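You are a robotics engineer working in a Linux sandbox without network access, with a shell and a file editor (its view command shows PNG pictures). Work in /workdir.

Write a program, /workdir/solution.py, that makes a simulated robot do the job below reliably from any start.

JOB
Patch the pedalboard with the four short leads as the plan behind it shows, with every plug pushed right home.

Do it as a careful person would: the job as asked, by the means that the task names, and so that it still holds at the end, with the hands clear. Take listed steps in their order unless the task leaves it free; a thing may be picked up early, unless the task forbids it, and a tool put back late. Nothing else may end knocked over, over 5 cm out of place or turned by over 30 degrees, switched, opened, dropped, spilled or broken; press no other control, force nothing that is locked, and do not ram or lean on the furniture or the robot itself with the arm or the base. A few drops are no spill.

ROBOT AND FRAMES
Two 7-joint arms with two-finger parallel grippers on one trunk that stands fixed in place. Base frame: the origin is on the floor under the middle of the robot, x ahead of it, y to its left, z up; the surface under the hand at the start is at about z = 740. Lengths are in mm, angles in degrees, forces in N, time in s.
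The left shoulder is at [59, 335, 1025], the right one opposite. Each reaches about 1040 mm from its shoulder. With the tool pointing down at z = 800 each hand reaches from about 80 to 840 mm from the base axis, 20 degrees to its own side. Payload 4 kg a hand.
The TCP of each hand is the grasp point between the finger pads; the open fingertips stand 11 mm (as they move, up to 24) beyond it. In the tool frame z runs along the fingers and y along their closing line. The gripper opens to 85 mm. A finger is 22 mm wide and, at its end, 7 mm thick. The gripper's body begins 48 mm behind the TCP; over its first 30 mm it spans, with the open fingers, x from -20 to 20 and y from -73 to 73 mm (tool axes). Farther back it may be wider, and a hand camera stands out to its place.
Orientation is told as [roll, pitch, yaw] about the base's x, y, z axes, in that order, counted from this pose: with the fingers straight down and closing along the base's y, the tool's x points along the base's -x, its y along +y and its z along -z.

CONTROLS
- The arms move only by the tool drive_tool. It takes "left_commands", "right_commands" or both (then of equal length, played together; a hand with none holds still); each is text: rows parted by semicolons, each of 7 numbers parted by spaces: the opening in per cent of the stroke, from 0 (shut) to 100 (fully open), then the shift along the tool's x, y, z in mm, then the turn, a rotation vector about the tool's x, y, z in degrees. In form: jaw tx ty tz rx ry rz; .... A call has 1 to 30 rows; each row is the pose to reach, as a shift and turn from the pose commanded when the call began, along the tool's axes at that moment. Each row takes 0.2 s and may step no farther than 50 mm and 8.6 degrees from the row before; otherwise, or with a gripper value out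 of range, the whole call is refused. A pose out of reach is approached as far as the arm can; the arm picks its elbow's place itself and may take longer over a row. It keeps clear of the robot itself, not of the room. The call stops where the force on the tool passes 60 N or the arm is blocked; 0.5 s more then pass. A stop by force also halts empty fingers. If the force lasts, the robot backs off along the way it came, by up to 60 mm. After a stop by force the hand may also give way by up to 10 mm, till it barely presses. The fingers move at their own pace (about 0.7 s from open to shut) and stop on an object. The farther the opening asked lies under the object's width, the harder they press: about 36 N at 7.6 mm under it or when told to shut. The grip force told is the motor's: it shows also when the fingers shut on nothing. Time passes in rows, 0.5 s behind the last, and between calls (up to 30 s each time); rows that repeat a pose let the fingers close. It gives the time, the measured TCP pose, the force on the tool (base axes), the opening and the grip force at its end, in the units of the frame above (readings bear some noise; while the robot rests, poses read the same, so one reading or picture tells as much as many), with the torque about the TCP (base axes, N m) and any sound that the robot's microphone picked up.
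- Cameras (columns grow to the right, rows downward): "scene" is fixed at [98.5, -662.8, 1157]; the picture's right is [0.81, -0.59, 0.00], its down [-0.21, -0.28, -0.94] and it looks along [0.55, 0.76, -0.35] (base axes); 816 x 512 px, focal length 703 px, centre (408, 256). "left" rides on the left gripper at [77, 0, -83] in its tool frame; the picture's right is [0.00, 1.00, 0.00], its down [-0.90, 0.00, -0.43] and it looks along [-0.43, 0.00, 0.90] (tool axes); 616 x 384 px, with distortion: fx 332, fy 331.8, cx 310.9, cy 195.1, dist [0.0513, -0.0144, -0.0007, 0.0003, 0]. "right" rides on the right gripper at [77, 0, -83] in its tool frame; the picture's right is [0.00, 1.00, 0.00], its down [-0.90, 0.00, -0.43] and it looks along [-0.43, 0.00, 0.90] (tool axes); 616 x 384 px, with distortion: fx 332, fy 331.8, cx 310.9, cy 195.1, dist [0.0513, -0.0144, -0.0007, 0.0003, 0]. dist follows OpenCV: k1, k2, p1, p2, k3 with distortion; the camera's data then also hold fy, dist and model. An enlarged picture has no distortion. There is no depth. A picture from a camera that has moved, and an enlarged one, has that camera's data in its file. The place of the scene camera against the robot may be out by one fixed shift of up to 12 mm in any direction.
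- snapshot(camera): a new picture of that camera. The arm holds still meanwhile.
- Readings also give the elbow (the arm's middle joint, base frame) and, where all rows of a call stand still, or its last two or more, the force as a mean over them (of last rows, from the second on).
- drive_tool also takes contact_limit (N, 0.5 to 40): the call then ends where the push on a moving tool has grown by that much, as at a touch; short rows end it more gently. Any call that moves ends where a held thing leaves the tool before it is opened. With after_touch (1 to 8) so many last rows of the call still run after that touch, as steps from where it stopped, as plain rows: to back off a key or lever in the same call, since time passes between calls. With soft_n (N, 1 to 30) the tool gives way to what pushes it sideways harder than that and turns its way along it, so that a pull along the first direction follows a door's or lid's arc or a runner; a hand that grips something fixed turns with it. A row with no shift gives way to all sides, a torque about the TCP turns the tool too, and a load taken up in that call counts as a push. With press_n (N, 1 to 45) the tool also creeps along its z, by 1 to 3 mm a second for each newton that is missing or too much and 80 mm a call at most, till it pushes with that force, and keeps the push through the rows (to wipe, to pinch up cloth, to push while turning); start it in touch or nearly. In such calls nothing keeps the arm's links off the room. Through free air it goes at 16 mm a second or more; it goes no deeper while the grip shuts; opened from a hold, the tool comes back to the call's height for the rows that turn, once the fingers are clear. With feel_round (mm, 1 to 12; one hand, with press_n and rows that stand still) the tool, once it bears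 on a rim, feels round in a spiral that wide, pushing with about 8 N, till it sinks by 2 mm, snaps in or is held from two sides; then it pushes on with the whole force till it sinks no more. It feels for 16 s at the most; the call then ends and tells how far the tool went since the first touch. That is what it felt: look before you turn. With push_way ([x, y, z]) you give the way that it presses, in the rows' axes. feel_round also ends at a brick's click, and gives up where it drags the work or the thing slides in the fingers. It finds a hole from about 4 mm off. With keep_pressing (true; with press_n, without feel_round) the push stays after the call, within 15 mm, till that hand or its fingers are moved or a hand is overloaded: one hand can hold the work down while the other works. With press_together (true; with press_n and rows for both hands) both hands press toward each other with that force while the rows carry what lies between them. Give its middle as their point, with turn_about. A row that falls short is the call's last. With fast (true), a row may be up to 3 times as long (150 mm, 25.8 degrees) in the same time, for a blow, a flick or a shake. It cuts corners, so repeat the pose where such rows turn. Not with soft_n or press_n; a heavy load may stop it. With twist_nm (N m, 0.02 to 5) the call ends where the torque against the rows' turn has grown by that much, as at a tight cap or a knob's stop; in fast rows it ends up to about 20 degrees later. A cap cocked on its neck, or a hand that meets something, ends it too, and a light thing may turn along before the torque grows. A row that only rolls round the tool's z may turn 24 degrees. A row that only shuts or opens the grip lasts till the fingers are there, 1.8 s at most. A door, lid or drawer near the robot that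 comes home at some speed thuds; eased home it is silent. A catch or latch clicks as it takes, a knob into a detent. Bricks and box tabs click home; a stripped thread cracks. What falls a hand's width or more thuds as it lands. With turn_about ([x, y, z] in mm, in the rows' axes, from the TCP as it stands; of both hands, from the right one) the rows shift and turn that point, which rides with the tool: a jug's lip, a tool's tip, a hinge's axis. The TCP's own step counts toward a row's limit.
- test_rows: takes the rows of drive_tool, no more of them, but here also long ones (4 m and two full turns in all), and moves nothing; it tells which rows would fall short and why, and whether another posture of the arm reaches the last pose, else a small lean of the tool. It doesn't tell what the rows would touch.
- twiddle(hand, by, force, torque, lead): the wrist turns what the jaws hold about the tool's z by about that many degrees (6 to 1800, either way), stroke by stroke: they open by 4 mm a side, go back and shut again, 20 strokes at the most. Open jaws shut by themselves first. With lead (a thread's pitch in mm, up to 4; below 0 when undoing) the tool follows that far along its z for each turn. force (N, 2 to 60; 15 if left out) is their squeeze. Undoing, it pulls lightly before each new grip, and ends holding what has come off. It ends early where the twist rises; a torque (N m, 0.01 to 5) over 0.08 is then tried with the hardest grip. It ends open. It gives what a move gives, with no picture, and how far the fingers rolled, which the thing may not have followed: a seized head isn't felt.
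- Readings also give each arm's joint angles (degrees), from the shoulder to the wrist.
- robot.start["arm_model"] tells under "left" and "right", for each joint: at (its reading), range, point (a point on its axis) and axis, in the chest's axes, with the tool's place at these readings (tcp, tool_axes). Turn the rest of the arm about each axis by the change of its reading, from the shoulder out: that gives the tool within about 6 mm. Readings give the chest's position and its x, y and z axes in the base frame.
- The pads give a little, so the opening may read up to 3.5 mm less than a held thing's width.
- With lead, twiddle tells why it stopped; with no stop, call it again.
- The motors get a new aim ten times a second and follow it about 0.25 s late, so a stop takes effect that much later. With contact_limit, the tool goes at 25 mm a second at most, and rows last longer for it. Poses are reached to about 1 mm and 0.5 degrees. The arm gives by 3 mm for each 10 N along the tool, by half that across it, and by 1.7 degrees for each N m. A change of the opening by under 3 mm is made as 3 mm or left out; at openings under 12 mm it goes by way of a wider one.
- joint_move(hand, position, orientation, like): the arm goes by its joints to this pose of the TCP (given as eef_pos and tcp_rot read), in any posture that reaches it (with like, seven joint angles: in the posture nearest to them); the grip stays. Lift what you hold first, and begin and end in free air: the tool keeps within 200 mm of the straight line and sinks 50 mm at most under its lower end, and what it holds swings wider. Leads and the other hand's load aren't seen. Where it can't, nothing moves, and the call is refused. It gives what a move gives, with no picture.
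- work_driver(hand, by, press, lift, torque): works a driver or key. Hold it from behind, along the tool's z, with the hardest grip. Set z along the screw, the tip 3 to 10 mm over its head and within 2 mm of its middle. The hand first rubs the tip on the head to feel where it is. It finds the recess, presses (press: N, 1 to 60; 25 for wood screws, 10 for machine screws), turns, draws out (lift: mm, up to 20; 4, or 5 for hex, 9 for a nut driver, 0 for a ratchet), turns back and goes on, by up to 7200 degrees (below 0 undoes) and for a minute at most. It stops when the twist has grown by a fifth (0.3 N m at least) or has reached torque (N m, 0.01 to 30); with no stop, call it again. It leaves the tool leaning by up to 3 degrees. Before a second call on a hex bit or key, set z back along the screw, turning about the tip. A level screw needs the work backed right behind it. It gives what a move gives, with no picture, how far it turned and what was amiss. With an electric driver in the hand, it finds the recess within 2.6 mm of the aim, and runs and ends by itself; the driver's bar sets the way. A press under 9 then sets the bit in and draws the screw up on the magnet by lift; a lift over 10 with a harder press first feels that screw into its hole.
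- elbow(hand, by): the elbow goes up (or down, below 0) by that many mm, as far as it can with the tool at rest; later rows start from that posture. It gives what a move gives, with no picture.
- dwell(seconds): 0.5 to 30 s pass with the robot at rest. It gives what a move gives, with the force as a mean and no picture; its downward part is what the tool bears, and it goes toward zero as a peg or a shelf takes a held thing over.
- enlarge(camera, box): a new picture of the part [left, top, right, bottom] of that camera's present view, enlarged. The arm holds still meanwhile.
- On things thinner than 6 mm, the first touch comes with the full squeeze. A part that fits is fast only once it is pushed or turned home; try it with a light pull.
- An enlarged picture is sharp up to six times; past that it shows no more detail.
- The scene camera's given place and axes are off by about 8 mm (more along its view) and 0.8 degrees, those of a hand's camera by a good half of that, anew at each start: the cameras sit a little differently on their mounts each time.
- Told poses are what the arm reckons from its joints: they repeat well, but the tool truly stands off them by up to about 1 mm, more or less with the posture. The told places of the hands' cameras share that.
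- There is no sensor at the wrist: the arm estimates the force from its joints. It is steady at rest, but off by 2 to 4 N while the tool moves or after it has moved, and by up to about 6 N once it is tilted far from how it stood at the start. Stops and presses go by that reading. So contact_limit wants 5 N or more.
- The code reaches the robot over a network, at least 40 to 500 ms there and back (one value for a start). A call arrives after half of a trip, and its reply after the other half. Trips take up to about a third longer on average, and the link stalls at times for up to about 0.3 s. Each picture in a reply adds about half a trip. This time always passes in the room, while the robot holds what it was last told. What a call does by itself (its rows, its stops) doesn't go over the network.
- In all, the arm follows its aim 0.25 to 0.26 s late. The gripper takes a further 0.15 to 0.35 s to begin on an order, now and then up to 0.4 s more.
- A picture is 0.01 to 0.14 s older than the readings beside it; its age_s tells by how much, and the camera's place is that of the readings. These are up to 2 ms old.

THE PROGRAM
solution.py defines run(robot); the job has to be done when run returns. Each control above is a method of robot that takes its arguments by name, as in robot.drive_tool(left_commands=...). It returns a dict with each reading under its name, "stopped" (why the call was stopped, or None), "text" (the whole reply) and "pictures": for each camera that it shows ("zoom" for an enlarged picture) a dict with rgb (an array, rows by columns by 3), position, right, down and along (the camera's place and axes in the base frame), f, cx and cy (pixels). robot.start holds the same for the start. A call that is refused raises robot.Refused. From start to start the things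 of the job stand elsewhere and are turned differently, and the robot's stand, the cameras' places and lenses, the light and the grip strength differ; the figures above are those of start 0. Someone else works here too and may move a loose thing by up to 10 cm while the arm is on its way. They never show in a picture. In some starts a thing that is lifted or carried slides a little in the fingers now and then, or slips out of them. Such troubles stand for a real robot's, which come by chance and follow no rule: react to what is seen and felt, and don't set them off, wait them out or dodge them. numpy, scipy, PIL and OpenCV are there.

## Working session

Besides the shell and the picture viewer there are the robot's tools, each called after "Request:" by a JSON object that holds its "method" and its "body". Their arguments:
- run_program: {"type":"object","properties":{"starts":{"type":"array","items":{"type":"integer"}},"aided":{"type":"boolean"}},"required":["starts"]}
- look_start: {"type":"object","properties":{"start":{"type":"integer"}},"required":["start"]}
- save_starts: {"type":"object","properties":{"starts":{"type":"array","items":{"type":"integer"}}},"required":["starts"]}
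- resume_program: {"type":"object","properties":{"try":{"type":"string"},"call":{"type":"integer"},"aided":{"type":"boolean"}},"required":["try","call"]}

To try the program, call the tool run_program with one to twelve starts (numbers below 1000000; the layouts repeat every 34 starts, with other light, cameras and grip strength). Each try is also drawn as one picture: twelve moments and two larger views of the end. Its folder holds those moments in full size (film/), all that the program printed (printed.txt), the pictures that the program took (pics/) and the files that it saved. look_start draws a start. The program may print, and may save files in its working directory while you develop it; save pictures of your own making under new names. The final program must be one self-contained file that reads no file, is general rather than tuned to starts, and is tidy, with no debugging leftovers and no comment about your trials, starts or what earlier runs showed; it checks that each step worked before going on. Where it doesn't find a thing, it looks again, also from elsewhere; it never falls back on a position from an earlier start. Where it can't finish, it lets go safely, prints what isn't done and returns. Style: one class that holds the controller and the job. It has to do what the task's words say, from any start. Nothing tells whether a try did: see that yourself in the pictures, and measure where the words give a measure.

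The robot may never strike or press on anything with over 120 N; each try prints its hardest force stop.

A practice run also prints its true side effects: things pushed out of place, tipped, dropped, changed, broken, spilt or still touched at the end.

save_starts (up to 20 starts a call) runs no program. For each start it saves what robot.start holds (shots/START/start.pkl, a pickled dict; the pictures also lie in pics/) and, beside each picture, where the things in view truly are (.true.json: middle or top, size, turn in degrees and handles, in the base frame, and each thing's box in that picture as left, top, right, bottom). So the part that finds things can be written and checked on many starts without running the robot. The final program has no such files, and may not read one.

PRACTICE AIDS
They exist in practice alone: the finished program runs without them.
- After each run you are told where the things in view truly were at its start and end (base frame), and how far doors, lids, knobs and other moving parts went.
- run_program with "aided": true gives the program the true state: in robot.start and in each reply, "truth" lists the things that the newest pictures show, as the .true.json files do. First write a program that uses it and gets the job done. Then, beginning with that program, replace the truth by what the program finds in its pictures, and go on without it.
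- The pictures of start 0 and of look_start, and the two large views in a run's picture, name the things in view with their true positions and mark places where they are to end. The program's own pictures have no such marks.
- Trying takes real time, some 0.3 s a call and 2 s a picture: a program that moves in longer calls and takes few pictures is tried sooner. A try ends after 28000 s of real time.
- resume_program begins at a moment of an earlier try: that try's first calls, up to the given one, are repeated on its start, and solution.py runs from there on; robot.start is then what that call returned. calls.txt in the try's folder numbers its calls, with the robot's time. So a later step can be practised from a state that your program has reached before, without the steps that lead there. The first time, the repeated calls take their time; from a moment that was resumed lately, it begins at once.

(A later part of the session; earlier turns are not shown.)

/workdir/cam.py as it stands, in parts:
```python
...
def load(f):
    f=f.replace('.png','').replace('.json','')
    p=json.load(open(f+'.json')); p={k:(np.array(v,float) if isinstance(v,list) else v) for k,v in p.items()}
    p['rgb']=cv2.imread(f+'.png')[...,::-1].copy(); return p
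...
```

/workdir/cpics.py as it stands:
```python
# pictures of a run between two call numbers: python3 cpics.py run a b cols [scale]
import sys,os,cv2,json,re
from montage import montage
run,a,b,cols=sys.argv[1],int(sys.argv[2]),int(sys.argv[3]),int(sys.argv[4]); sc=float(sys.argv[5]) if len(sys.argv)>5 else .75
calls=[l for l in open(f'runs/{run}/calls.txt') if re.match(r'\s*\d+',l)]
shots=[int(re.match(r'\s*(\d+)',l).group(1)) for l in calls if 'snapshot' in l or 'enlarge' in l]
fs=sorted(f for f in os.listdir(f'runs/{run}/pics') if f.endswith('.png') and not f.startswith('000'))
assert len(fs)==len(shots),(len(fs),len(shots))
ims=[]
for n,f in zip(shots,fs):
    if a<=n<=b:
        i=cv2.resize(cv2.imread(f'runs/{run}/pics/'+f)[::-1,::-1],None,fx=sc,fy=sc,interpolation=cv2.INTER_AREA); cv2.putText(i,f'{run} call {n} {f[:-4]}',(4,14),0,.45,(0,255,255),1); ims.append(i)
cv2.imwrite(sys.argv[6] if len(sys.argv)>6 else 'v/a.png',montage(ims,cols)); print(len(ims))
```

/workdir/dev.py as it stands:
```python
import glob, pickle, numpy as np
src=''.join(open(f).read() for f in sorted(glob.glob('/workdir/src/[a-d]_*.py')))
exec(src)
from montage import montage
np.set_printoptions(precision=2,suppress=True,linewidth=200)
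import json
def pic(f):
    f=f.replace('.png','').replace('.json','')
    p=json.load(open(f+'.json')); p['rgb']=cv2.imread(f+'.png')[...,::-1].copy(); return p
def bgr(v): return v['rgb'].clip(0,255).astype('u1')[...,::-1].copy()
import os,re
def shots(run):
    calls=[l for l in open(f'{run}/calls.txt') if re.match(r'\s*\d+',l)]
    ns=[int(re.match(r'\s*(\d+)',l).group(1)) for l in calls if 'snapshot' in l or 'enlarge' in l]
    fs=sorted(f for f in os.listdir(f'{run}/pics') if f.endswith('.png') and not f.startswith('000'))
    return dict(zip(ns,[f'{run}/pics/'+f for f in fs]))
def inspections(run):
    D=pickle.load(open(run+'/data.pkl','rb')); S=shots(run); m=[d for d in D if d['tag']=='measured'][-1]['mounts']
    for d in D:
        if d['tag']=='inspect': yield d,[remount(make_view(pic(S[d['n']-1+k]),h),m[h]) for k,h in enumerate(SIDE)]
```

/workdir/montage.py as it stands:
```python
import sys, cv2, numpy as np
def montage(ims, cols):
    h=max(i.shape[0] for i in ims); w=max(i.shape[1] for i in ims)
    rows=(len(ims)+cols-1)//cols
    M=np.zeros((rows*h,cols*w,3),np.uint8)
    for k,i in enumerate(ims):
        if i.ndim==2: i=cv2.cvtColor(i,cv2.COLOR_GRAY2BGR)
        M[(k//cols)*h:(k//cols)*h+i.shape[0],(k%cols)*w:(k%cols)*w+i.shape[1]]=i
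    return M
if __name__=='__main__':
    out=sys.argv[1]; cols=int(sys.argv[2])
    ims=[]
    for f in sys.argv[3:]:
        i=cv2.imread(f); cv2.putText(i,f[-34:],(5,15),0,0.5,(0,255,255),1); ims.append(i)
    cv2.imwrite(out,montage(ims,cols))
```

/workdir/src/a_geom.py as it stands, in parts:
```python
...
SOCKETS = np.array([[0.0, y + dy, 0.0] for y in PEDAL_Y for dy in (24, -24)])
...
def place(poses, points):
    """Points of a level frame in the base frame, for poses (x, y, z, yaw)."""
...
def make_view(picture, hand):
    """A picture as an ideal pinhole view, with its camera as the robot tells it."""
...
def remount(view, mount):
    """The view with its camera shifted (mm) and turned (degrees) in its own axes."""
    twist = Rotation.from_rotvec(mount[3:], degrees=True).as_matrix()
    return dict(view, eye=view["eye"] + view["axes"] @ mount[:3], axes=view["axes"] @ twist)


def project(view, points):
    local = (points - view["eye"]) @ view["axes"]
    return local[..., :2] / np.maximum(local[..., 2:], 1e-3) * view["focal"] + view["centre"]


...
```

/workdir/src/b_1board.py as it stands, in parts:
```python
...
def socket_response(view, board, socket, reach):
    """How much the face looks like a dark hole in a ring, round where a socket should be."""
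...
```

Request:
{"method": "run_program", "body": {"starts": [19,21,22,23,24,25,26,27,28,29,30,31], "aided": true}}

```text
start 19: the program ran to its end; ended at 590 s after 380 calls; force stops 0; side effects: none; picture: runs/017_start19/film.png
truly, at the start (base frame, mm): red patch lead middle [498.0, -11.0, 743.0]; red jack plug middle [529.0, 193.0, 747.0], turned 151.0 degrees; red jack plug middle [466.0, -216.0, 747.0], turned 160.0 degrees; yellow patch lead middle [576.0, -15.0, 743.0]; yellow jack plug middle [574.0, 192.0, 747.0], turned 175.0 degrees; yellow jack plug middle [578.0, -222.0, 747.0], turned 4.0 degrees; green patch lead middle [624.0, -26.0, 743.0]; green jack plug middle [630.0, 181.0, 747.0], turned 162.0 degrees; green jack plug middle [619.0, -233.0, 747.0], turned 17.0 degrees; purple patch lead middle [689.0, 103.0, 743.0]; purple jack plug middle [721.0, 308.0, 747.0], turned 165.0 degrees; purple jack plug middle [657.0, -101.0, 747.0], turned -6.0 degrees; green blade switch middle [533.0, -345.0, 763.0], turned -90.0 degrees; red scrap tray middle [598.0, 320.0, 756.0], turned -90.0 degrees; cream switch tip middle [508.0, -410.0, 748.0], turned -90.0 degrees; blue shielding can middle [575.0, 515.0, 841.0], turned -90.0 degrees
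truly, at the end (base frame, mm): red patch lead middle [613.0, 36.0, 770.0]; red jack plug middle [715.0, 144.0, 781.0], turned -87.0 degrees; red jack plug middle [712.0, -84.0, 781.0], turned -91.0 degrees; yellow patch lead middle [601.0, -120.0, 765.0]; yellow jack plug middle [712.0, -36.0, 781.0], turned -90.0 degrees; yellow jack plug middle [710.0, -198.0, 781.0], turned -93.0 degrees; green patch lead middle [605.0, -54.0, 763.0]; green jack plug middle [713.0, 30.0, 781.0], turned -90.0 degrees; green jack plug middle [711.0, -150.0, 781.0], turned -94.0 degrees; purple patch lead middle [601.0, 133.0, 762.0]; purple jack plug middle [715.0, 193.0, 781.0], turned -88.0 degrees; purple jack plug middle [714.0, 78.0, 781.0], turned -91.0 degrees; green blade switch middle [533.0, -345.0, 763.0], turned -90.0 degrees; red scrap tray middle [598.0, 320.0, 756.0], turned -90.0 degrees; cream switch tip middle [508.0, -410.0, 748.0], turned -90.0 degrees
not done: []
t 589.8

start 21: the program ran to its end; ended at 629 s after 380 calls; force stops 0; side effects: none; picture: runs/017_start21/film.png
truly, at the start (base frame, mm): red patch lead middle [467.0, -77.0, 743.0]; red jack plug middle [471.0, 130.0, 747.0], turned 159.0 degrees; red jack plug middle [464.0, -284.0, 747.0], turned 168.0 degrees; yellow patch lead middle [538.0, -49.0, 743.0]; yellow jack plug middle [548.0, 157.0, 747.0], turned 171.0 degrees; yellow jack plug middle [528.0, -256.0, 747.0], turned 0.0 degrees; green patch lead middle [581.0, -66.0, 743.0]; green jack plug middle [581.0, 141.0, 747.0], turned 163.0 degrees; green jack plug middle [581.0, -273.0, 747.0], turned 21.0 degrees; purple patch lead middle [630.0, -42.0, 743.0]; purple jack plug middle [626.0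, 165.0, 747.0], turned 175.0 degrees; purple jack plug middle [634.0, -249.0, 747.0], turned 4.0 degrees; green blade switch middle [483.0, -395.0, 763.0], turned -90.0 degrees; red scrap tray middle [548.0, 270.0, 756.0], turned -90.0 degrees; cream switch tip middle [458.0, -460.0, 748.0], turned -90.0 degrees; red pickguard middle [622.0, -468.0, 763.0], turned -90.0 degrees
truly, at the end (base frame, mm): red patch lead middle [573.0, 1.0, 770.0]; red jack plug middle [671.0, 113.0, 781.0], turned -86.0 degrees; red jack plug middle [676.0, -114.0, 781.0], turned -90.0 degrees; yellow patch lead middle [567.0, -155.0, 765.0]; yellow jack plug middle [675.0, -67.0, 781.0], turned -87.0 degrees; yellow jack plug middle [679.0, -229.0, 781.0], turned -91.0 degrees; green patch lead middle [569.0, -89.0, 763.0]; green jack plug middle [673.0, -1.0, 781.0], turned -88.0 degrees; green jack plug middle [678.0, -181.0, 781.0], turned -91.0 degrees; purple patch lead middle [558.0, 98.0, 762.0]; purple jack plug middle [669.0, 161.0, 781.0], turned -86.0 degrees; purple jack plug middle [672.0, 47.0, 781.0], turned -89.0 degrees; green blade switch middle [483.0, -395.0, 763.0], turned -90.0 degrees; red scrap tray middle [548.0, 270.0, 756.0], turned -90.0 degrees; cream switch tip middle [458.0, -460.0, 748.0], turned -90.0 degrees; blue shielding can middle [525.0, 465.0, 841.0], turned -90.0 degrees
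not done: []
t 628.4

start 22: the program ran to its end; ended at 589 s after 381 calls; force stops 0; side effects: none; picture: runs/017_start22/film.png
truly, at the start (base frame, mm): red patch lead middle [457.0, 45.0, 743.0]; red jack plug middle [429.0, 250.0, 747.0], turned 168.0 degrees; red jack plug middle [484.0, -160.0, 747.0], turned 177.0 degrees; yellow patch lead middle [519.0, -10.0, 743.0]; yellow jack plug middle [501.0, 196.0, 747.0], turned 179.0 degrees; yellow jack plug middle [537.0, -216.0, 747.0], turned 8.0 degrees; green patch lead middle [582.0, -33.0, 743.0]; green jack plug middle [582.0, 174.0, 747.0], turned 163.0 degrees; green jack plug middle [582.0, -240.0, 747.0], turned 18.0 degrees; purple patch lead middle [621.0, -20.0, 743.0]; purple jack plug middle [618.0, 187.0, 747.0], turned 175.0 degrees; purple jack plug middle [624.0, -227.0, 747.0], turned 4.0 degrees; green blade switch middle [483.0, -345.0, 763.0], turned -90.0 degrees; cream switch tip middle [458.0, -410.0, 748.0], turned -90.0 degrees; red scrap tray middle [548.0, 320.0, 756.0], turned -90.0 degrees; red pickguard middle [622.0, -418.0, 763.0], turned -90.0 degrees
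truly, at the end (base frame, mm): red patch lead middle [557.0, 62.0, 770.0]; red jack plug middle [657.0, 173.0, 781.0], turned -86.0 degrees; red jack plug middle [658.0, -55.0, 781.0], turned -90.0 degrees; yellow patch lead middle [549.0, -93.0, 765.0]; yellow jack plug middle [658.0, -7.0, 781.0], turned -89.0 degrees; yellow jack plug middle [659.0, -169.0, 781.0], turned -92.0 degrees; green patch lead middle [551.0, -27.0, 763.0]; green jack plug middle [657.0, 59.0, 781.0], turned -89.0 degrees; green jack plug middle [659.0, -121.0, 781.0], turned -91.0 degrees; purple patch lead middle [544.0, 160.0, 762.0]; purple jack plug middle [656.0, 221.0, 781.0], turned -88.0 degrees; purple jack plug middle [657.0, 107.0, 781.0], turned -90.0 degrees; red scrap tray middle [548.0, 320.0, 756.0], turned -90.0 degrees; green blade switch middle [483.0, -345.0, 763.0], turned -90.0 degrees; cream switch tip middle [458.0, -410.0, 748.0], turned -90.0 degrees; blue shielding can middle [525.0, 515.0, 841.0], turned -90.0 degrees
not done: []
t 589.0

start 23: the program ran to its end; ended at 609 s after 378 calls; force stops 0; side effects: none; picture: runs/017_start23/film.png
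truly, at the start (base frame, mm): red patch lead middle [493.0, 7.0, 743.0]; red jack plug middle [488.0, 214.0, 747.0], turned 161.0 degrees; red jack plug middle [497.0, -200.0, 747.0], turned 170.0 degrees; yellow patch lead middle [537.0, 0.0, 743.0]; yellow jack plug middle [537.0, 207.0, 747.0], turned 174.0 degrees; yellow jack plug middle [537.0, -207.0, 747.0], turned 3.0 degrees; green patch lead middle [580.0, -36.0, 743.0]; green jack plug middle [589.0, 171.0, 747.0], turned 161.0 degrees; green jack plug middle [570.0, -243.0, 747.0], turned 16.0 degrees; purple patch lead middle [626.0, 17.0, 743.0]; purple jack plug middle [627.0, 223.0, 747.0], turned 174.0 degrees; purple jack plug middle [626.0, -190.0, 747.0], turned 3.0 degrees; red scrap tray middle [548.0, 320.0, 756.0], turned -90.0 degrees; green blade switch middle [483.0, -345.0, 763.0], turned -90.0 degrees; cream switch tip middle [458.0, -410.0, 748.0], turned -90.0 degrees; blue shielding can middle [525.0, 515.0, 841.0], turned -90.0 degrees
truly, at the end (base frame, mm): red patch lead middle [569.0, 43.0, 770.0]; red jack plug middle [672.0, 150.0, 781.0], turned -89.0 degrees; red jack plug middle [665.0, -78.0, 781.0], turned -93.0 degrees; yellow patch lead middle [554.0, -112.0, 765.0]; yellow jack plug middle [666.0, -30.0, 781.0], turned -91.0 degrees; yellow jack plug middle [661.0, -192.0, 781.0], turned -94.0 degrees; green patch lead middle [559.0, -46.0, 762.0]; green jack plug middle [668.0, 36.0, 781.0], turned -91.0 degrees; green jack plug middle [662.0, -144.0, 781.0], turned -95.0 degrees; purple patch lead middle [559.0, 141.0, 762.0]; purple jack plug middle [674.0, 198.0, 781.0], turned -90.0 degrees; purple jack plug middle [670.0, 84.0, 781.0], turned -92.0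 degrees; red scrap tray middle [548.0, 320.0, 756.0], turned -90.0 degrees; green blade switch middle [483.0, -345.0, 763.0], turned -90.0 degrees; cream switch tip middle [458.0, -410.0, 748.0], turned -90.0 degrees; blue shielding can middle [525.0, 515.0, 841.0], turned -90.0 degrees
not done: []
t 609.0

start 24: the program ran to its end; ended at 3346 s after 2061 calls; force stops 0; side effects: none; picture: runs/017_start24/film.png
truly, at the start (base frame, mm): red patch lead middle [457.0, -132.0, 743.0]; red jack plug middle [415.0, 71.0, 747.0], turned 172.0 degrees; red jack plug middle [500.0, -334.0, 747.0], turned -179.0 degrees; yellow patch lead middle [542.0, -117.0, 743.0]; yellow jack plug middle [547.0, 90.0, 747.0], turned 173.0 degrees; yellow jack plug middle [538.0, -324.0, 747.0], turned 2.0 degrees; green patch lead middle [587.0, -119.0, 743.0]; green jack plug middle [585.0, 88.0, 747.0], turned 164.0 degrees; green jack plug middle [589.0, -326.0, 747.0], turned 19.0 degrees; purple patch lead middle [631.0, -116.0, 743.0]; purple jack plug middle [630.0, 91.0, 747.0], turned 175.0 degrees; purple jack plug middle [633.0, -323.0, 747.0], turned 4.0 degrees; red scrap tray middle [548.0, 220.0, 756.0], turned -90.0 degrees; blue shielding can middle [525.0, 415.0, 841.0], turned -90.0 degrees; green blade switch middle [483.0, -445.0, 763.0], turned -90.0 degrees; valve amplifier chassis middle [556.0, 470.0, 803.0], turned -90.0 degrees
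truly, at the end (base frame, mm): red patch lead middle [541.0, -4.0, 755.0]; red jack plug middle [671.0, 76.0, 781.0], turned -90.0 degrees; red jack plug middle [599.0, -157.0, 747.0], turned -123.0 degrees; yellow patch lead middle [422.0, -186.0, 743.0]; yellow jack plug middle [309.0, -20.0, 747.0], turned 29.0 degrees; yellow jack plug middle [595.0, -270.0, 747.0], turned -97.0 degrees; green patch lead middle [561.0, -123.0, 764.0]; green jack plug middle [669.0, -38.0, 781.0], turned -88.0 degrees; green jack plug middle [666.0, -218.0, 781.0], turned 91.0 degrees; purple patch lead middle [557.0, 65.0, 762.0]; purple jack plug middle [671.0, 124.0, 781.0], turned -89.0 degrees; purple jack plug middle [670.0, 10.0, 781.0], turned -92.0 degrees; red scrap tray middle [548.0, 220.0, 756.0], turned -90.0 degrees; green blade switch middle [483.0, -445.0, 763.0], turned -90.0 degrees; blue shielding can middle [525.0, 415.0, 841.0], turned -90.0 degrees; cream switch tip middle [458.0, -510.0, 748.0], turned -90.0 degrees
 up with its socket
the purple plug could not be lined up with its socket
the purple plug could not be lined up with its socket
the purple plug could not be lined up with its socket
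a hand did not reach its place
a move ended early: stopped in row 1 (left hand): the arm was blocked (hand on the other arm); the commanded pose is now the measured one
the green plug was not picked up
the green plug could not be lined up with its socket
the green plug could not be lined up with its socket
the green plug could not be lined up with its socket
the green plug could not be lined up with its socket
the green plug could not be lined up with its socket
the green plug could not be lined up with its socket
the yellow plug could not be lined up with its socket
the yellow plug could not be lined up with its socket
the yellow plug could not be lined up with its socket
the yellow plug could not be lined up with its socket
the yellow plug could not be lined up with its socket
the yellow plug could not be lined up with its socket
the yellow plug could not be lined up with its socket
the yellow plug could not be lined up with its socket
the red plug could not be lined up with its socket
the red plug could not be lined up with its socket
the red plug could not be lined up with its socket
the red plug could not be lined up with its socket
the red plug could not be lined up with its socket
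the red plug could not be lined up with its socket
the red plug could not be lined up with its socket
the purple plug could not be lined up with its socket
the green plug was not picked up
the green plug could not be lined up with its socket
the yellow plug could not be lined up with its socket
the yellow plug could not be lined up with its socket
the yellow plug could not be lined up with its socket
the yellow plug could not be lined up with its socket
the yellow plug could not be lined up with its socket
the yellow plug could not be lined up with its socket
the yellow plug could not be lined up with its socket
the yellow plug could not be lined up with its socket
the red plug could not be lined up with its socket
the red plug could not be lined up with its socket
the red plug could not be lined up with its socket
the red plug could not be lined up with its socket
the red plug could not be lined up with its socket
the red plug could not be lined up with its socket
the red plug could not be lined up with its socket
the red plug could not be lined up with its socket
not done: [4, 5, 7]
t 3345.0

start 25: the program ran to its end; ended at 731 s after 387 calls; force stops 0; side effects: none; picture: runs/017_start25/film.png
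truly, at the start (base frame, mm): red patch lead middle [489.0, -38.0, 743.0]; red jack plug middle [501.0, 169.0, 747.0], turned 157.0 degrees; red jack plug middle [477.0, -245.0, 747.0], turned 166.0 degrees; yellow patch lead middle [529.0, -35.0, 743.0]; yellow jack plug middle [544.0, 171.0, 747.0], turned 170.0 degrees; yellow jack plug middle [513.0, -242.0, 747.0], turned -1.0 degrees; green patch lead middle [585.0, -30.0, 743.0]; green jack plug middle [581.0, 177.0, 747.0], turned 164.0 degrees; green jack plug middle [589.0, -237.0, 747.0], turned 19.0 degrees; purple patch lead middle [623.0, -4.0, 743.0]; purple jack plug middle [614.0, 203.0, 747.0], turned 176.0 degrees; purple jack plug middle [631.0, -211.0, 747.0], turned 5.0 degrees; green blade switch middle [483.0, -345.0, 763.0], turned -90.0 degrees; red scrap tray middle [548.0, 320.0, 756.0], turned -90.0 degrees; blue shielding can middle [525.0, 515.0, 841.0], turned -90.0 degrees; dead white valve middle [525.0, 515.0, 839.0], turned -90.0 degrees
truly, at the end (base frame, mm): red patch lead middle [560.0, 40.0, 770.0]; red jack plug middle [661.0, 149.0, 781.0], turned -88.0 degrees; red jack plug middle [660.0, -79.0, 781.0], turned -91.0 degrees; yellow patch lead middle [550.0, -116.0, 765.0]; yellow jack plug middle [660.0, -31.0, 781.0], turned -89.0 degrees; yellow jack plug middle [659.0, -193.0, 781.0], turned -93.0 degrees; green patch lead middle [553.0, -50.0, 763.0]; green jack plug middle [660.0, 35.0, 781.0], turned -90.0 degrees; green jack plug middle [659.0, -145.0, 781.0], turned -92.0 degrees; purple patch lead middle [548.0, 138.0, 762.0]; purple jack plug middle [661.0, 197.0, 781.0], turned -89.0 degrees; purple jack plug middle [661.0, 83.0, 781.0], turned -91.0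 degrees; green blade switch middle [483.0, -345.0, 763.0], turned -90.0 degrees; red scrap tray middle [548.0, 320.0, 756.0], turned -90.0 degrees; cream switch tip middle [458.0, -410.0, 748.0], turned -90.0 degrees
not done: []
t 729.8

start 26: the program ran to its end; ended at 1529 s after 986 calls; force stops 0; side effects: none; picture: runs/017_start26/film.png
truly, at the start (base frame, mm): red patch lead middle [480.0, -7.0, 743.0]; red jack plug middle [485.0, 200.0, 747.0], turned 159.0 degrees; red jack plug middle [475.0, -214.0, 747.0], turned 168.0 degrees; yellow patch lead middle [521.0, -23.0, 743.0]; yellow jack plug middle [516.0, 184.0, 747.0], turned 175.0 degrees; yellow jack plug middle [525.0, -230.0, 747.0], turned 4.0 degrees; green patch lead middle [574.0, -24.0, 743.0]; green jack plug middle [557.0, 182.0, 747.0], turned 168.0 degrees; green jack plug middle [591.0, -230.0, 747.0], turned 23.0 degrees; purple patch lead middle [627.0, -20.0, 743.0]; purple jack plug middle [622.0, 187.0, 747.0], turned 175.0 degrees; purple jack plug middle [631.0, -227.0, 747.0], turned 4.0 degrees; green blade switch middle [483.0, -345.0, 763.0], turned -90.0 degrees; cream switch tip middle [458.0, -410.0, 748.0], turned -90.0 degrees; red pickguard middle [622.0, -418.0, 763.0], turned -90.0 degrees; pickguard rest middle [640.0, -404.0, 751.0], turned -90.0 degrees
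truly, at the end (base frame, mm): red patch lead middle [425.0, 94.0, 745.0]; red jack plug middle [610.0, 156.0, 747.0], turned 93.0 degrees; red jack plug middle [279.0, -47.0, 747.0], turned -39.0 degrees; yellow patch lead middle [546.0, -110.0, 764.0]; yellow jack plug middle [660.0, -30.0, 781.0], turned -92.0 degrees; yellow jack plug middle [652.0, -192.0, 781.0], turned -95.0 degrees; green patch lead middle [554.0, -45.0, 760.0]; green jack plug middle [664.0, 36.0, 781.0], turned -92.0 degrees; green jack plug middle [654.0, -144.0, 781.0], turned -98.0 degrees; purple patch lead middle [556.0, 143.0, 762.0]; purple jack plug middle [672.0, 198.0, 781.0], turned -90.0 degrees; purple jack plug middle [666.0, 84.0, 781.0], turned -94.0 degrees; red scrap tray middle [548.0, 320.0, 756.0], turned -90.0 degrees; green blade switch middle [483.0, -345.0, 763.0], turned -90.0 degrees; cream switch tip middle [458.0, -410.0, 748.0], turned -90.0 degrees; blue shielding can middle [525.0, 515.0, 841.0], turned -90.0 degrees
the yellow plug could not be lined up with its socket
the yellow plug was not picked up
the red plug could not be lined up with its socket
the red plug could not be lined up with its socket
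the red plug could not be lined up with its socket
the red plug could not be lined up with its socket
the red plug could not be lined up with its socket
the red plug could not be lined up with its socket
the red plug could not be lined up with its socket
the red plug could not be lined up with its socket
the red plug could not be lined up with its socket
the red plug could not be lined up with its socket
the red plug could not be lined up with its socket
the red plug could not be lined up with its socket
the red plug could not be lined up with its socket
the red plug could not be lined up with its socket
the red plug could not be lined up with its socket
the red plug could not be lined up with its socket
not done: [1, 5]
t 1528.1

start 27: the program ran to its end; ended at 689 s after 378 calls; force stops 0; side effects: none; picture: runs/017_start27/film.png
truly, at the start (base frame, mm): red patch lead middle [452.0, -6.0, 743.0]; red jack plug middle [447.0, 201.0, 747.0], turned 162.0 degrees; red jack plug middle [458.0, -213.0, 747.0], turned 171.0 degrees; yellow patch lead middle [516.0, -11.0, 743.0]; yellow jack plug middle [508.0, 196.0, 747.0], turned 176.0 degrees; yellow jack plug middle [524.0, -218.0, 747.0], turned 5.0 degrees; green patch lead middle [577.0, 7.0, 743.0]; green jack plug middle [572.0, 214.0, 747.0], turned 165.0 degrees; green jack plug middle [582.0, -200.0, 747.0], turned 20.0 degrees; purple patch lead middle [617.0, -3.0, 743.0]; purple jack plug middle [608.0, 204.0, 747.0], turned 177.0 degrees; purple jack plug middle [626.0, -209.0, 747.0], turned 6.0 degrees; green blade switch middle [483.0, -345.0, 763.0], turned -90.0 degrees; cream switch tip middle [458.0, -410.0, 748.0], turned -90.0 degrees; pedalboard middle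 [745.0, -8.0, 781.0], turned -88.0 degrees; red pickguard middle [622.0, -418.0, 763.0], turned -90.0 degrees
truly, at the end (base frame, mm): red patch lead middle [569.0, 23.0, 770.0]; red jack plug middle [666.0, 136.0, 781.0], turned -86.0 degrees; red jack plug middle [673.0, -91.0, 781.0], turned -89.0 degrees; yellow patch lead middle [565.0, -133.0, 764.0]; yellow jack plug middle [671.0, -43.0, 781.0], turned -87.0 degrees; yellow jack plug middle [677.0, -205.0, 781.0], turned -90.0 degrees; green patch lead middle [566.0, -67.0, 762.0]; green jack plug middle [669.0, 23.0, 781.0], turned -87.0 degrees; green jack plug middle [675.0, -157.0, 781.0], turned -90.0 degrees; purple patch lead middle [553.0, 120.0, 762.0]; purple jack plug middle [664.0, 185.0, 781.0], turned -86.0 degrees; purple jack plug middle [668.0, 70.0, 781.0], turned -89.0 degrees; green blade switch middle [483.0, -345.0, 763.0], turned -90.0 degrees; red scrap tray middle [548.0, 320.0, 756.0], turned -90.0 degrees; cream switch tip middle [458.0, -410.0, 748.0], turned -90.0 degrees
not done: []
t 687.8

start 28: the program ran to its end; ended at 615 s after 379 calls; force stops 0; side effects: none; picture: runs/017_start28/film.png
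truly, at the start (base frame, mm): red patch lead middle [476.0, -32.0, 743.0]; red jack plug middle [492.0, 174.0, 747.0], turned 155.0 degrees; red jack plug middle [459.0, -239.0, 747.0], turned 165.0 degrees; yellow patch lead middle [535.0, -34.0, 743.0]; yellow jack plug middle [529.0, 173.0, 747.0], turned 176.0 degrees; yellow jack plug middle [541.0, -241.0, 747.0], turned 5.0 degrees; green patch lead middle [584.0, -19.0, 743.0]; green jack plug middle [592.0, 187.0, 747.0], turned 161.0 degrees; green jack plug middle [577.0, -226.0, 747.0], turned 16.0 degrees; purple patch lead middle [632.0, 13.0, 743.0]; purple jack plug middle [634.0, 220.0, 747.0], turned 174.0 degrees; purple jack plug middle [629.0, -194.0, 747.0], turned 3.0 degrees; green blade switch middle [483.0, -345.0, 763.0], turned -90.0 degrees; red scrap tray middle [548.0, 320.0, 756.0], turned -90.0 degrees; cream switch tip middle [458.0, -410.0, 748.0], turned -90.0 degrees; red pickguard middle [622.0, -418.0, 763.0], turned -90.0 degrees
truly, at the end (base frame, mm): red patch lead middle [563.0, 23.0, 771.0]; red jack plug middle [667.0, 129.0, 781.0], turned -91.0 degrees; red jack plug middle [659.0, -98.0, 781.0], turned -93.0 degrees; yellow patch lead middle [548.0, -132.0, 766.0]; yellow jack plug middle [661.0, -50.0, 781.0], turned -92.0 degrees; yellow jack plug middle [655.0, -212.0, 781.0], turned -94.0 degrees; green patch lead middle [553.0, -66.0, 763.0]; green jack plug middle [663.0, 15.0, 781.0], turned -91.0 degrees; green jack plug middle [657.0, -164.0, 781.0], turned -95.0 degrees; purple patch lead middle [554.0, 120.0, 762.0]; purple jack plug middle [669.0, 177.0, 781.0], turned 68.0 degrees; purple jack plug middle [665.0, 63.0, 781.0], turned -93.0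 degrees; green blade switch middle [483.0, -345.0, 763.0], turned -90.0 degrees; red scrap tray middle [548.0, 320.0, 756.0], turned -90.0 degrees; cream switch tip middle [458.0, -410.0, 748.0], turned -90.0 degrees
not done: []
t 614.7

start 29: the program ran to its end; ended at 596 s after 378 calls; force stops 0; side effects: none; picture: runs/017_start29/film.png
truly, at the start (base frame, mm): red patch lead middle [494.0, -68.0, 743.0]; red jack plug middle [485.0, 139.0, 747.0], turned 163.0 degrees; red jack plug middle [504.0, -275.0, 747.0], turned 172.0 degrees; yellow patch lead middle [539.0, -89.0, 743.0]; yellow jack plug middle [530.0, 118.0, 747.0], turned 177.0 degrees; yellow jack plug middle [548.0, -296.0, 747.0], turned 6.0 degrees; green patch lead middle [593.0, -80.0, 743.0]; green jack plug middle [590.0, 127.0, 747.0], turned 164.0 degrees; green jack plug middle [595.0, -287.0, 747.0], turned 19.0 degrees; purple patch lead middle [635.0, -66.0, 743.0]; purple jack plug middle [628.0, 141.0, 747.0], turned 176.0 degrees; purple jack plug middle [642.0, -273.0, 747.0], turned 5.0 degrees; red scrap tray middle [548.0, 270.0, 756.0], turned -90.0 degrees; green blade switch middle [483.0, -395.0, 763.0], turned -90.0 degrees; pedalboard middle [738.0, -35.0, 781.0], turned -90.0 degrees; cream switch tip middle [458.0, -460.0, 748.0], turned -90.0 degrees
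truly, at the end (base frame, mm): red patch lead middle [564.0, 4.0, 770.0]; red jack plug middle [665.0, 113.0, 781.0], turned -88.0 degrees; red jack plug middle [663.0, -115.0, 781.0], turned -92.0 degrees; yellow patch lead middle [553.0, -152.0, 765.0]; yellow jack plug middle [663.0, -67.0, 781.0], turned -90.0 degrees; yellow jack plug middle [662.0, -229.0, 781.0], turned -93.0 degrees; green patch lead middle [556.0, -86.0, 762.0]; green jack plug middle [664.0, -1.0, 781.0], turned -90.0 degrees; green jack plug middle [662.0, -181.0, 781.0], turned -93.0 degrees; purple patch lead middle [552.0, 101.0, 762.0]; purple jack plug middle [665.0, 161.0, 781.0], turned -67.0 degrees; purple jack plug middle [664.0, 47.0, 781.0], turned -91.0 degrees; red scrap tray middle [548.0, 270.0, 756.0], turned -90.0 degrees; green blade switch middle [483.0, -395.0, 763.0], turned -90.0 degrees; cream switch tip middle [458.0, -460.0, 748.0], turned -90.0 degrees; blue shielding can middle [525.0, 465.0, 841.0], turned -90.0 degrees
not done: []
t 596.1

start 30: the program ran to its end; ended at 747 s after 378 calls; force stops 0; side effects: none; picture: runs/017_start30/film.png
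truly, at the start (base frame, mm): red patch lead middle [473.0, -13.0, 743.0]; red jack plug middle [450.0, 192.0, 747.0], turned 166.0 degrees; red jack plug middle [497.0, -219.0, 747.0], turned 176.0 degrees; yellow patch lead middle [524.0, -67.0, 743.0]; yellow jack plug middle [513.0, 139.0, 747.0], turned 177.0 degrees; yellow jack plug middle [535.0, -274.0, 747.0], turned 6.0 degrees; green patch lead middle [564.0, -76.0, 743.0]; green jack plug middle [558.0, 131.0, 747.0], turned 165.0 degrees; green jack plug middle [570.0, -283.0, 747.0], turned 20.0 degrees; purple patch lead middle [623.0, -40.0, 743.0]; purple jack plug middle [621.0, 167.0, 747.0], turned 175.0 degrees; purple jack plug middle [624.0, -247.0, 747.0], turned 4.0 degrees; red scrap tray middle [548.0, 270.0, 756.0], turned -90.0 degrees; blue shielding can middle [525.0, 465.0, 841.0], turned -90.0 degrees; green blade switch middle [483.0, -395.0, 763.0], turned -90.0 degrees; cream switch tip middle [458.0, -460.0, 748.0], turned -90.0 degrees
truly, at the end (base frame, mm): red patch lead middle [565.0, -10.0, 770.0]; red jack plug middle [662.0, 103.0, 781.0], turned -87.0 degrees; red jack plug middle [668.0, -125.0, 781.0], turned -89.0 degrees; yellow patch lead middle [559.0, -166.0, 766.0]; yellow jack plug middle [667.0, -77.0, 781.0], turned -87.0 degrees; yellow jack plug middle [671.0, -239.0, 781.0], turned -95.0 degrees; green patch lead middle [560.0, -99.0, 763.0]; green jack plug middle [665.0, -11.0, 781.0], turned -88.0 degrees; green jack plug middle [670.0, -191.0, 781.0], turned -91.0 degrees; purple patch lead middle [550.0, 88.0, 762.0]; purple jack plug middle [661.0, 151.0, 781.0], turned -72.0 degrees; purple jack plug middle [664.0, 37.0, 781.0], turned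 -90.0 degrees; green blade switch middle [483.0, -395.0, 763.0], turned -90.0 degrees; red scrap tray middle [548.0, 270.0, 756.0], turned -90.0 degrees; cream switch tip middle [458.0, -460.0, 748.0], turned -90.0 degrees
not done: []
t 745.6

start 31: the program ran to its end; ended at 619 s after 379 calls; force stops 0; side effects: none; picture: runs/017_start31/film.png
truly, at the start (base frame, mm): red patch lead middle [458.0, 16.0, 743.0]; red jack plug middle [493.0, 220.0, 747.0], turned 150.0 degrees; red jack plug middle [423.0, -188.0, 747.0], turned 159.0 degrees; yellow patch lead middle [540.0, -29.0, 743.0]; yellow jack plug middle [539.0, 178.0, 747.0], turned 174.0 degrees; yellow jack plug middle [540.0, -236.0, 747.0], turned 3.0 degrees; green patch lead middle [582.0, -5.0, 743.0]; green jack plug middle [589.0, 201.0, 747.0], turned 162.0 degrees; green jack plug middle [575.0, -212.0, 747.0], turned 16.0 degrees; purple patch lead middle [625.0, 7.0, 743.0]; purple jack plug middle [625.0, 214.0, 747.0], turned 174.0 degrees; purple jack plug middle [625.0, -200.0, 747.0], turned 3.0 degrees; green blade switch middle [483.0, -345.0, 763.0], turned -90.0 degrees; cream switch tip middle [458.0, -410.0, 748.0], turned -90.0 degrees; red pickguard middle [622.0, -418.0, 763.0], turned -90.0 degrees; pickguard rest middle [640.0, -404.0, 751.0], turned -90.0 degrees
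truly, at the end (base frame, mm): red patch lead middle [568.0, 42.0, 770.0]; red jack plug middle [676.0, 144.0, 781.0], turned -92.0 degrees; red jack plug middle [658.0, -83.0, 781.0], turned -95.0 degrees; yellow patch lead middle [546.0, -112.0, 765.0]; yellow jack plug middle [662.0, -35.0, 781.0], turned -93.0 degrees; yellow jack plug middle [649.0, -197.0, 781.0], turned -97.0 degrees; green patch lead middle [554.0, -47.0, 762.0]; green jack plug middle [667.0, 31.0, 781.0], turned -94.0 degrees; green jack plug middle [653.0, -149.0, 781.0], turned -97.0 degrees; purple patch lead middle [562.0, 140.0, 762.0]; purple jack plug middle [680.0, 192.0, 781.0], turned -92.0 degrees; purple jack plug middle [671.0, 78.0, 781.0], turned -95.0 degrees; red scrap tray middle [548.0, 320.0, 756.0], turned -90.0 degrees; green blade switch middle [483.0, -345.0, 763.0], turned -90.0 degrees; cream switch tip middle [458.0, -410.0, 748.0], turned -90.0 degrees; blue shielding can middle [525.0, 515.0, 841.0], turned -90.0 degrees
not done: []
t 619.1
```

```bash
cd /workdir; grep -E "align|measured|TROUBLE" runs/017_start24/log.txt | head -14 | cut -c1-170; echo; grep -E "align|measured|TROUBLE" runs/017_start26/log.txt | head -22 | cut -c1-170; for d in runs/017_*; do echo -n "${d:9} $(grep -c align $d/log.txt) $(grep align $d/log.txt | grep -c 'set()'); "; done
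```

```text
18 t18 measured [671.6 -68.7 781.3  -0.9] ([742.0, -70.0, 781.0], -91.0) {'left': array([ 1.6,  1.4,  3.6,  0.6, -0.1, -0.7]), 'right': array([ 2.1, -2.3,  8.9,  0. ,  0.
145 t238 align l 0 purple 0.64 [-1.4  0.8 19.4 10.   0. ] corr [ 1.1  0.5  0.7 -0.2 -0.6  0. ] err [ 0.5 -0.   0.4] {0}
176 t295 align r 2 purple 0.61 [-2.5 -0.7 19.  10.8 -0.1] corr [-0.7  1.1  0.1  0.1 -1.1  0.2] err [ 0.4 -0.7 -0.1] set()
179 t298 align r 2 purple 0.62 [-5.3 -0.2 21.5  7.8 -0.1] corr [13.3 -1.   2.5 -0.   2.8  0.2] err [ 3.7 -0.7 -1.2] set()
182 t302 align r 2 purple 0.59 [-8.7 -0.2 25.7  4.5  0. ] corr [13.3 -1.6  4.   0.1  3.4 -0.5] err [ 8.1  0.3 -4.3] set()
185 t305 align r 2 purple 0.56 [-5.3  0.2 20.1  8.   0. ] corr [19.6  1.  -4.7 -0.3 -3.6 -0. ] err [ 3.1 -0.4 -1.2] set()
186 t308 TROUBLE the purple plug could not be lined up with its socket []
212 t355 align r 2 purple 0.63 [-0.5  0.4 18.8 10.5  0.1] corr [ 1.  -0.2  0.3 -0.1 -1.1  0.1] err [ 0.4 -0.3  0.7] set()
215 t359 align r 2 purple 0.62 [-3.  -0.3 20.8  7.8  0. ] corr [13.9 -1.8  2.5 -0.1  2.4  0.2] err [ 3.8  0.2 -1.4] set()
218 t362 align r 2 purple 0.60 [-5.2  0.8 24.   5.2  0. ] corr [14.3 -0.7  2.2  0.2  2.8 -0.1] err [ 5.7 -0.2 -3. ] set()
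221 t366 align r 2 purple 0.56 [-2.5 -0.2 20.2  8.8  0.3] corr [18.3  0.2 -3.2 -0.3 -3.6  0.3] err [ 2.2 -0.5 -0.6] set()
222 t369 TROUBLE the purple plug could not be lined up with its socket []
250 t421 align r 2 purple 0.63 [-4.  -0.2 17.   6.8  0. ] corr [-0.6 -0.1 -1.5 -0.2  2.7  0.2] err [ 0.4 -0.4 -0.3] set()
253 t425 align r 2 purple 0.62 [-6.6 -0.2 19.8  3.8  0. ] corr [13.5 -1.1  2.8 -0.   2.8 -0.3] err [ 3.4 -0.6 -1.5] set()

18 t18 measured [665.3   2.4 780.7  -3. ]  {'left': array([-0.9, -5.1, -1.1,  0.3,  0. , -0.1]), 'right': array([-0.3, -3.8, -1. ,  0.2, -0.1, -0.1])} 0.12
143 t226 align l 0 purple 0.65 [-0.1  0.8 18.7 10.5  0.4] corr [ 1.3 -1.7  0.6 -0.3 -0.6 -0.2] err [-1.4  0.5  1. ] {0}
177 t285 align r 2 purple 0.67 [-1.   0.  25.5  9.  -0.3] corr [-0.4 -0.6  6.5  0.1  0.9  0.2] err [-0.2  0.9 -0.5] {2}
180 t288 align r 2 purple 0.67 [-1.4  0.3 25.7  9.2 -0.5] corr [-0.1 -0.8 -0.2  0.3 -0.5  0.1] err [-1.2  1.1 -0.2] {2}
212 t344 align r 6 green 0.67 [-1.   0.  19.6  6.2 -0.4] corr [ 1.  -0.1  1.6  0.2  3.1  0.3] err [-0.5  0.4 -0.9] {6}
243 t398 align l 3 green 0.66 [-0.3  0.8 18.7 10.5  0.8] corr [ 0.6 -3.1 -0.2 -0.2 -0.9 -0.3] err [-1.   0.6  0.7] {3}
274 t451 align r 7 yellow 0.67 [-1.6 -0.3 20.3  8.5 -0.5] corr [-0.2 -1.1  2.7  0.1  0.7  0.2] err [-1.2  1.4 -0.7] {7}
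305 t506 align l 4 yellow 0.67 [ 0.7  0.6 18.3 10.8  0.3] corr [ 2.4 -1.   0.4 -0.1 -1.5 -0.3] err [-1.4  0.9 -0. ] set()
308 t510 align l 4 yellow 0.66 [ 0.6  0.8 18.9 10.5  0.1] corr [15.6 -0.9  0.6  0.1  0.5  0.3] err [-0.9  1.   0.3] set()
311 t513 align l 4 yellow 0.65 [ 0.4  0.8 19.4 10.8  0.3] corr [15.3 -1.2  0.7  0.1 -0.1 -0.1] err [-0.9  1.1  0.1] set()
314 t515 align l 4 yellow 0.66 [ 0.3  0.8 19.3 10.   0. ] corr [15.8 -0.9  0.4  0.1  0.7 -0. ] err [-1.1  1.1  0.5] set()
315 t518 TROUBLE the yellow plug could not be lined up with its socket []
341 t562 TROUBLE the yellow plug was not picked up []
382 t630 align l 4 yellow 0.68 [ 0.2  1.  18.5 10.5  0. ] corr [ 2.3 -1.8 -0.6 -0.  -0.8 -0.2] err [-1.6  1.   0.2] {4}
413 t687 align l 1 red 0.64 [-0.8  0.5 18.5 10.2 -0. ] corr [ 1.1 -1.6  0.6 -0.4 -0.9 -0.5] err [-1.7  0.2 -0.1] set()
416 t690 align l 1 red 0.63 [-1.4  1.1 19.  10.8  0. ] corr [15.6 -1.3  0.   0.2 -0.6  0.2] err [-1.   1.1  0.5] set()
419 t693 align l 1 red 0.63 [-1.5  0.6 18.8 10.   0. ] corr [16.3 -0.2  0.4  0.2  0.6 -0.1] err [-1.3  0.8  0.5] set()
422 t696 align l 1 red 0.62 [-1.5  1.  18.7 10.  -0.3] corr [16.  -0.8 -0.3 -0.3  0.2  0.3] err [-1.1  0.9  0. ] set()
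423 t698 TROUBLE the red plug could not be lined up with its socket []
449 t741 align l 1 red 0.64 [ 0.3  1.3 18.9 11.5 -0.1] corr [ 1.7 -0.2  1.3  0.  -2.2  0.1] err [-1.7 -0.   0.8] set()
452 t744 align l 1 red 0.62 [ 0.5  0.8 18.7 12.   0. ] corr [16.2 -0.7 -0.6  0.3 -0.3  0.1] err [-0.6  0.4  1.3] set()
455 t747 align l 1 red 0.64 [ 0.   0.8 18.8 10.8 -0.5] corr [15.9 -0.3  0.5 -0.2  0.8  0.1] err [-0.9  0.4  0.4] set()
start19 8 0; start21 8 0; start22 8 0; start23 8 0; start24 192 185; start25 8 0; start26 75 68; start27 8 0; start28 8 0; start29 8 0; start30 8 0; start31 8 0; 
```

```bash
cd /workdir && cat > t18.py <<'EOF'
from dev import *
ims=[]
for run,ns in (('runs/017_start24',(145,176,179,182,212)),('runs/017_start26',(274,305,308,382,413))):
    D=pickle.load(open(run+'/data.pkl','rb')); S=shots(run); m=[d for d in D if d['tag']=='measured'][-1]['mounts']
    for d in D:
        if d['tag']=='align' and d['n'] in ns:
            h=d['hand']; v=remount(make_view(pic(S[d['n']-1]),h),m[h]); s=d['socket']; b=d['board']
            r,sh=socket_response(v,b,s,8); i,j=np.unravel_index(r.argmax(),r.shape); px=project(v,place(b,SOCKETS[s]))[0]
            print(run[9:],d['n'],s,px,round(float(r.max()),2),sh[i],sh[j])
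            im=bgr(v); cv2.circle(im,tuple(px.astype(int)),3,(0,0,255),-1); ims.append(cv2.resize(im[::-1,::-1][:,140:-140],None,fx=.9,fy=.9))
cv2.imwrite('v/a.png',montage(ims,5))
EOF
python3 t18.py
```

```text
start24 145 0 [233860.61  74873.18] 0.0 -8.0 -8.0
start24 176 2 [ 82.91 321.07] 0.51 -1.0 -0.5
start24 179 2 [246.54 231.21] 0.9 0.5 -2.75
start24 182 2 [272.18 307.97] 0.88 -1.0 -1.25
start24 212 2 [760.84 328.07] 0.0 -8.0 -8.0
start26 274 7 [ 81.78 308.41] 0.93 1.75 3.5
start26 305 4 [193.43 310.5 ] 0.32 -8.0 6.75
start26 308 4 [301.65 179.12] 0.97 2.75 -3.5
start26 382 4 [308.95 381.13] 0.31 -7.75 6.0
start26 413 1 [496.17 117.84] 0.6 3.0 -1.75
```

View /workdir/v/a.png

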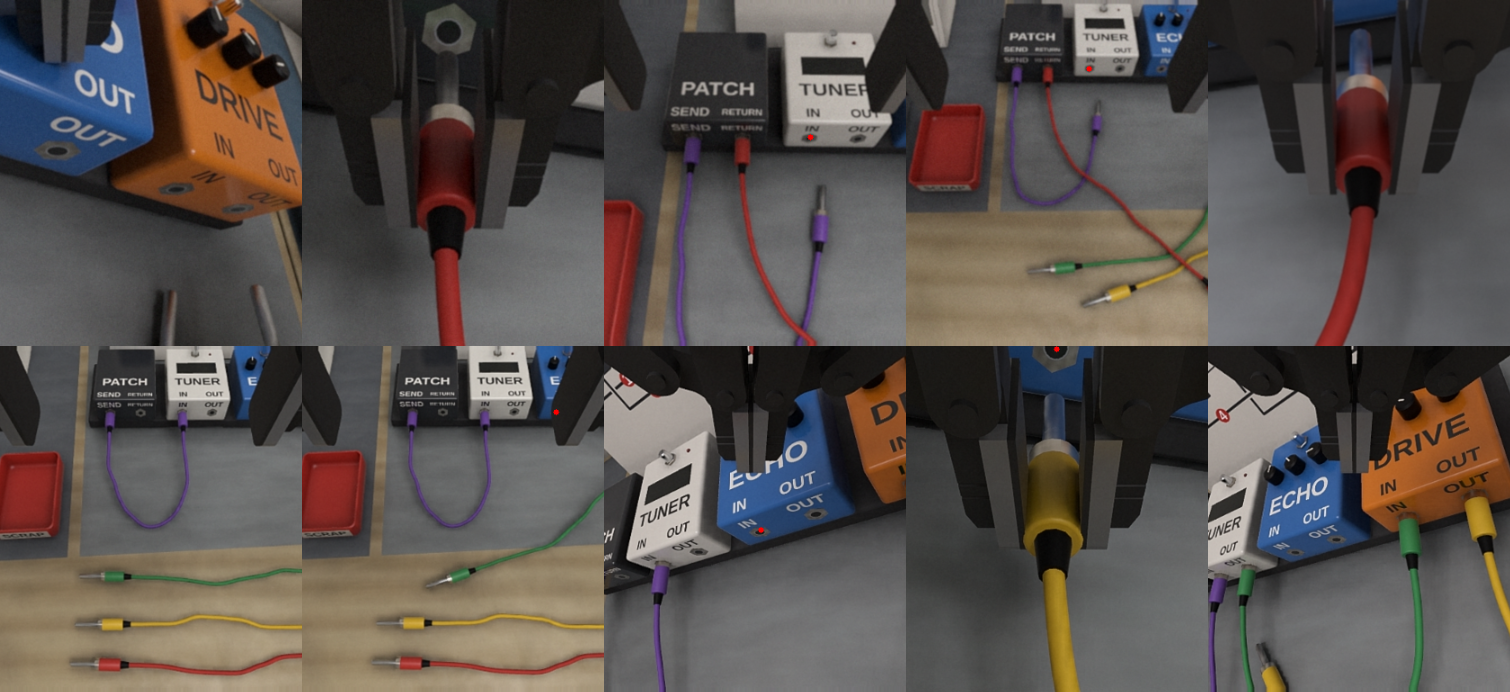

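```bash
cd /workdir && sed -i "s|fs=sorted(f for f in os.listdir(f'{run}/pics') if f.endswith('.png') and not f.startswith('000'))|fs=sorted((f for f in os.listdir(f'{run}/pics') if f.endswith('.png') and not f.startswith('000')),key=lambda f:int(f.split('_')[0]))|" dev.py && sed -i "s|fs=sorted(f for f in os.listdir(f'runs/{run}/pics') if f.endswith('.png') and not f.startswith('000'))|fs=sorted((f for f in os.listdir(f'runs/{run}/pics') if f.endswith('.png') and not f.startswith('000')),key=lambda f:int(f.split('_')[0]))|" cpics.py && python3 t18.py; grep -E "^ *(175|178|181) " runs/017_start24/calls.txt | cut -c1-150;  grep -E "^ *(273|304|307|381) " runs/017_start26/calls.txt | cut -c1-150
```

```text
start24 145 0 [313.64 353.37] 0.95 0.0 0.0
start24 176 2 [310.39 364.57] 0.56 -0.25 -1.5
start24 179 2 [308.81 388.6 ] 0.33 -0.75 1.75
start24 182 2 [306.67 398.78] 0.32 4.25 -0.25
start24 212 2 [307.06 366.75] 0.41 -0.5 -2.0
start26 274 7 [305.52 359.  ] 0.93 0.0 0.0
start26 305 4 [311.56 364.82] 0.56 -0.25 -1.25
start26 308 4 [310.35 380.83] 0.31 -7.75 6.0
start26 382 4 [307.78 359.33] 0.8 0.0 0.0
start26 413 1 [309.35 365.76] 0.5 -1.0 -0.75
175 295.3 s enlarge
178 298.8 s enlarge
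181 301.9 s enlarge
273 451.4 s enlarge
304 506.7 s enlarge
307 510.2 s enlarge
381 630.6 s enlarge
```

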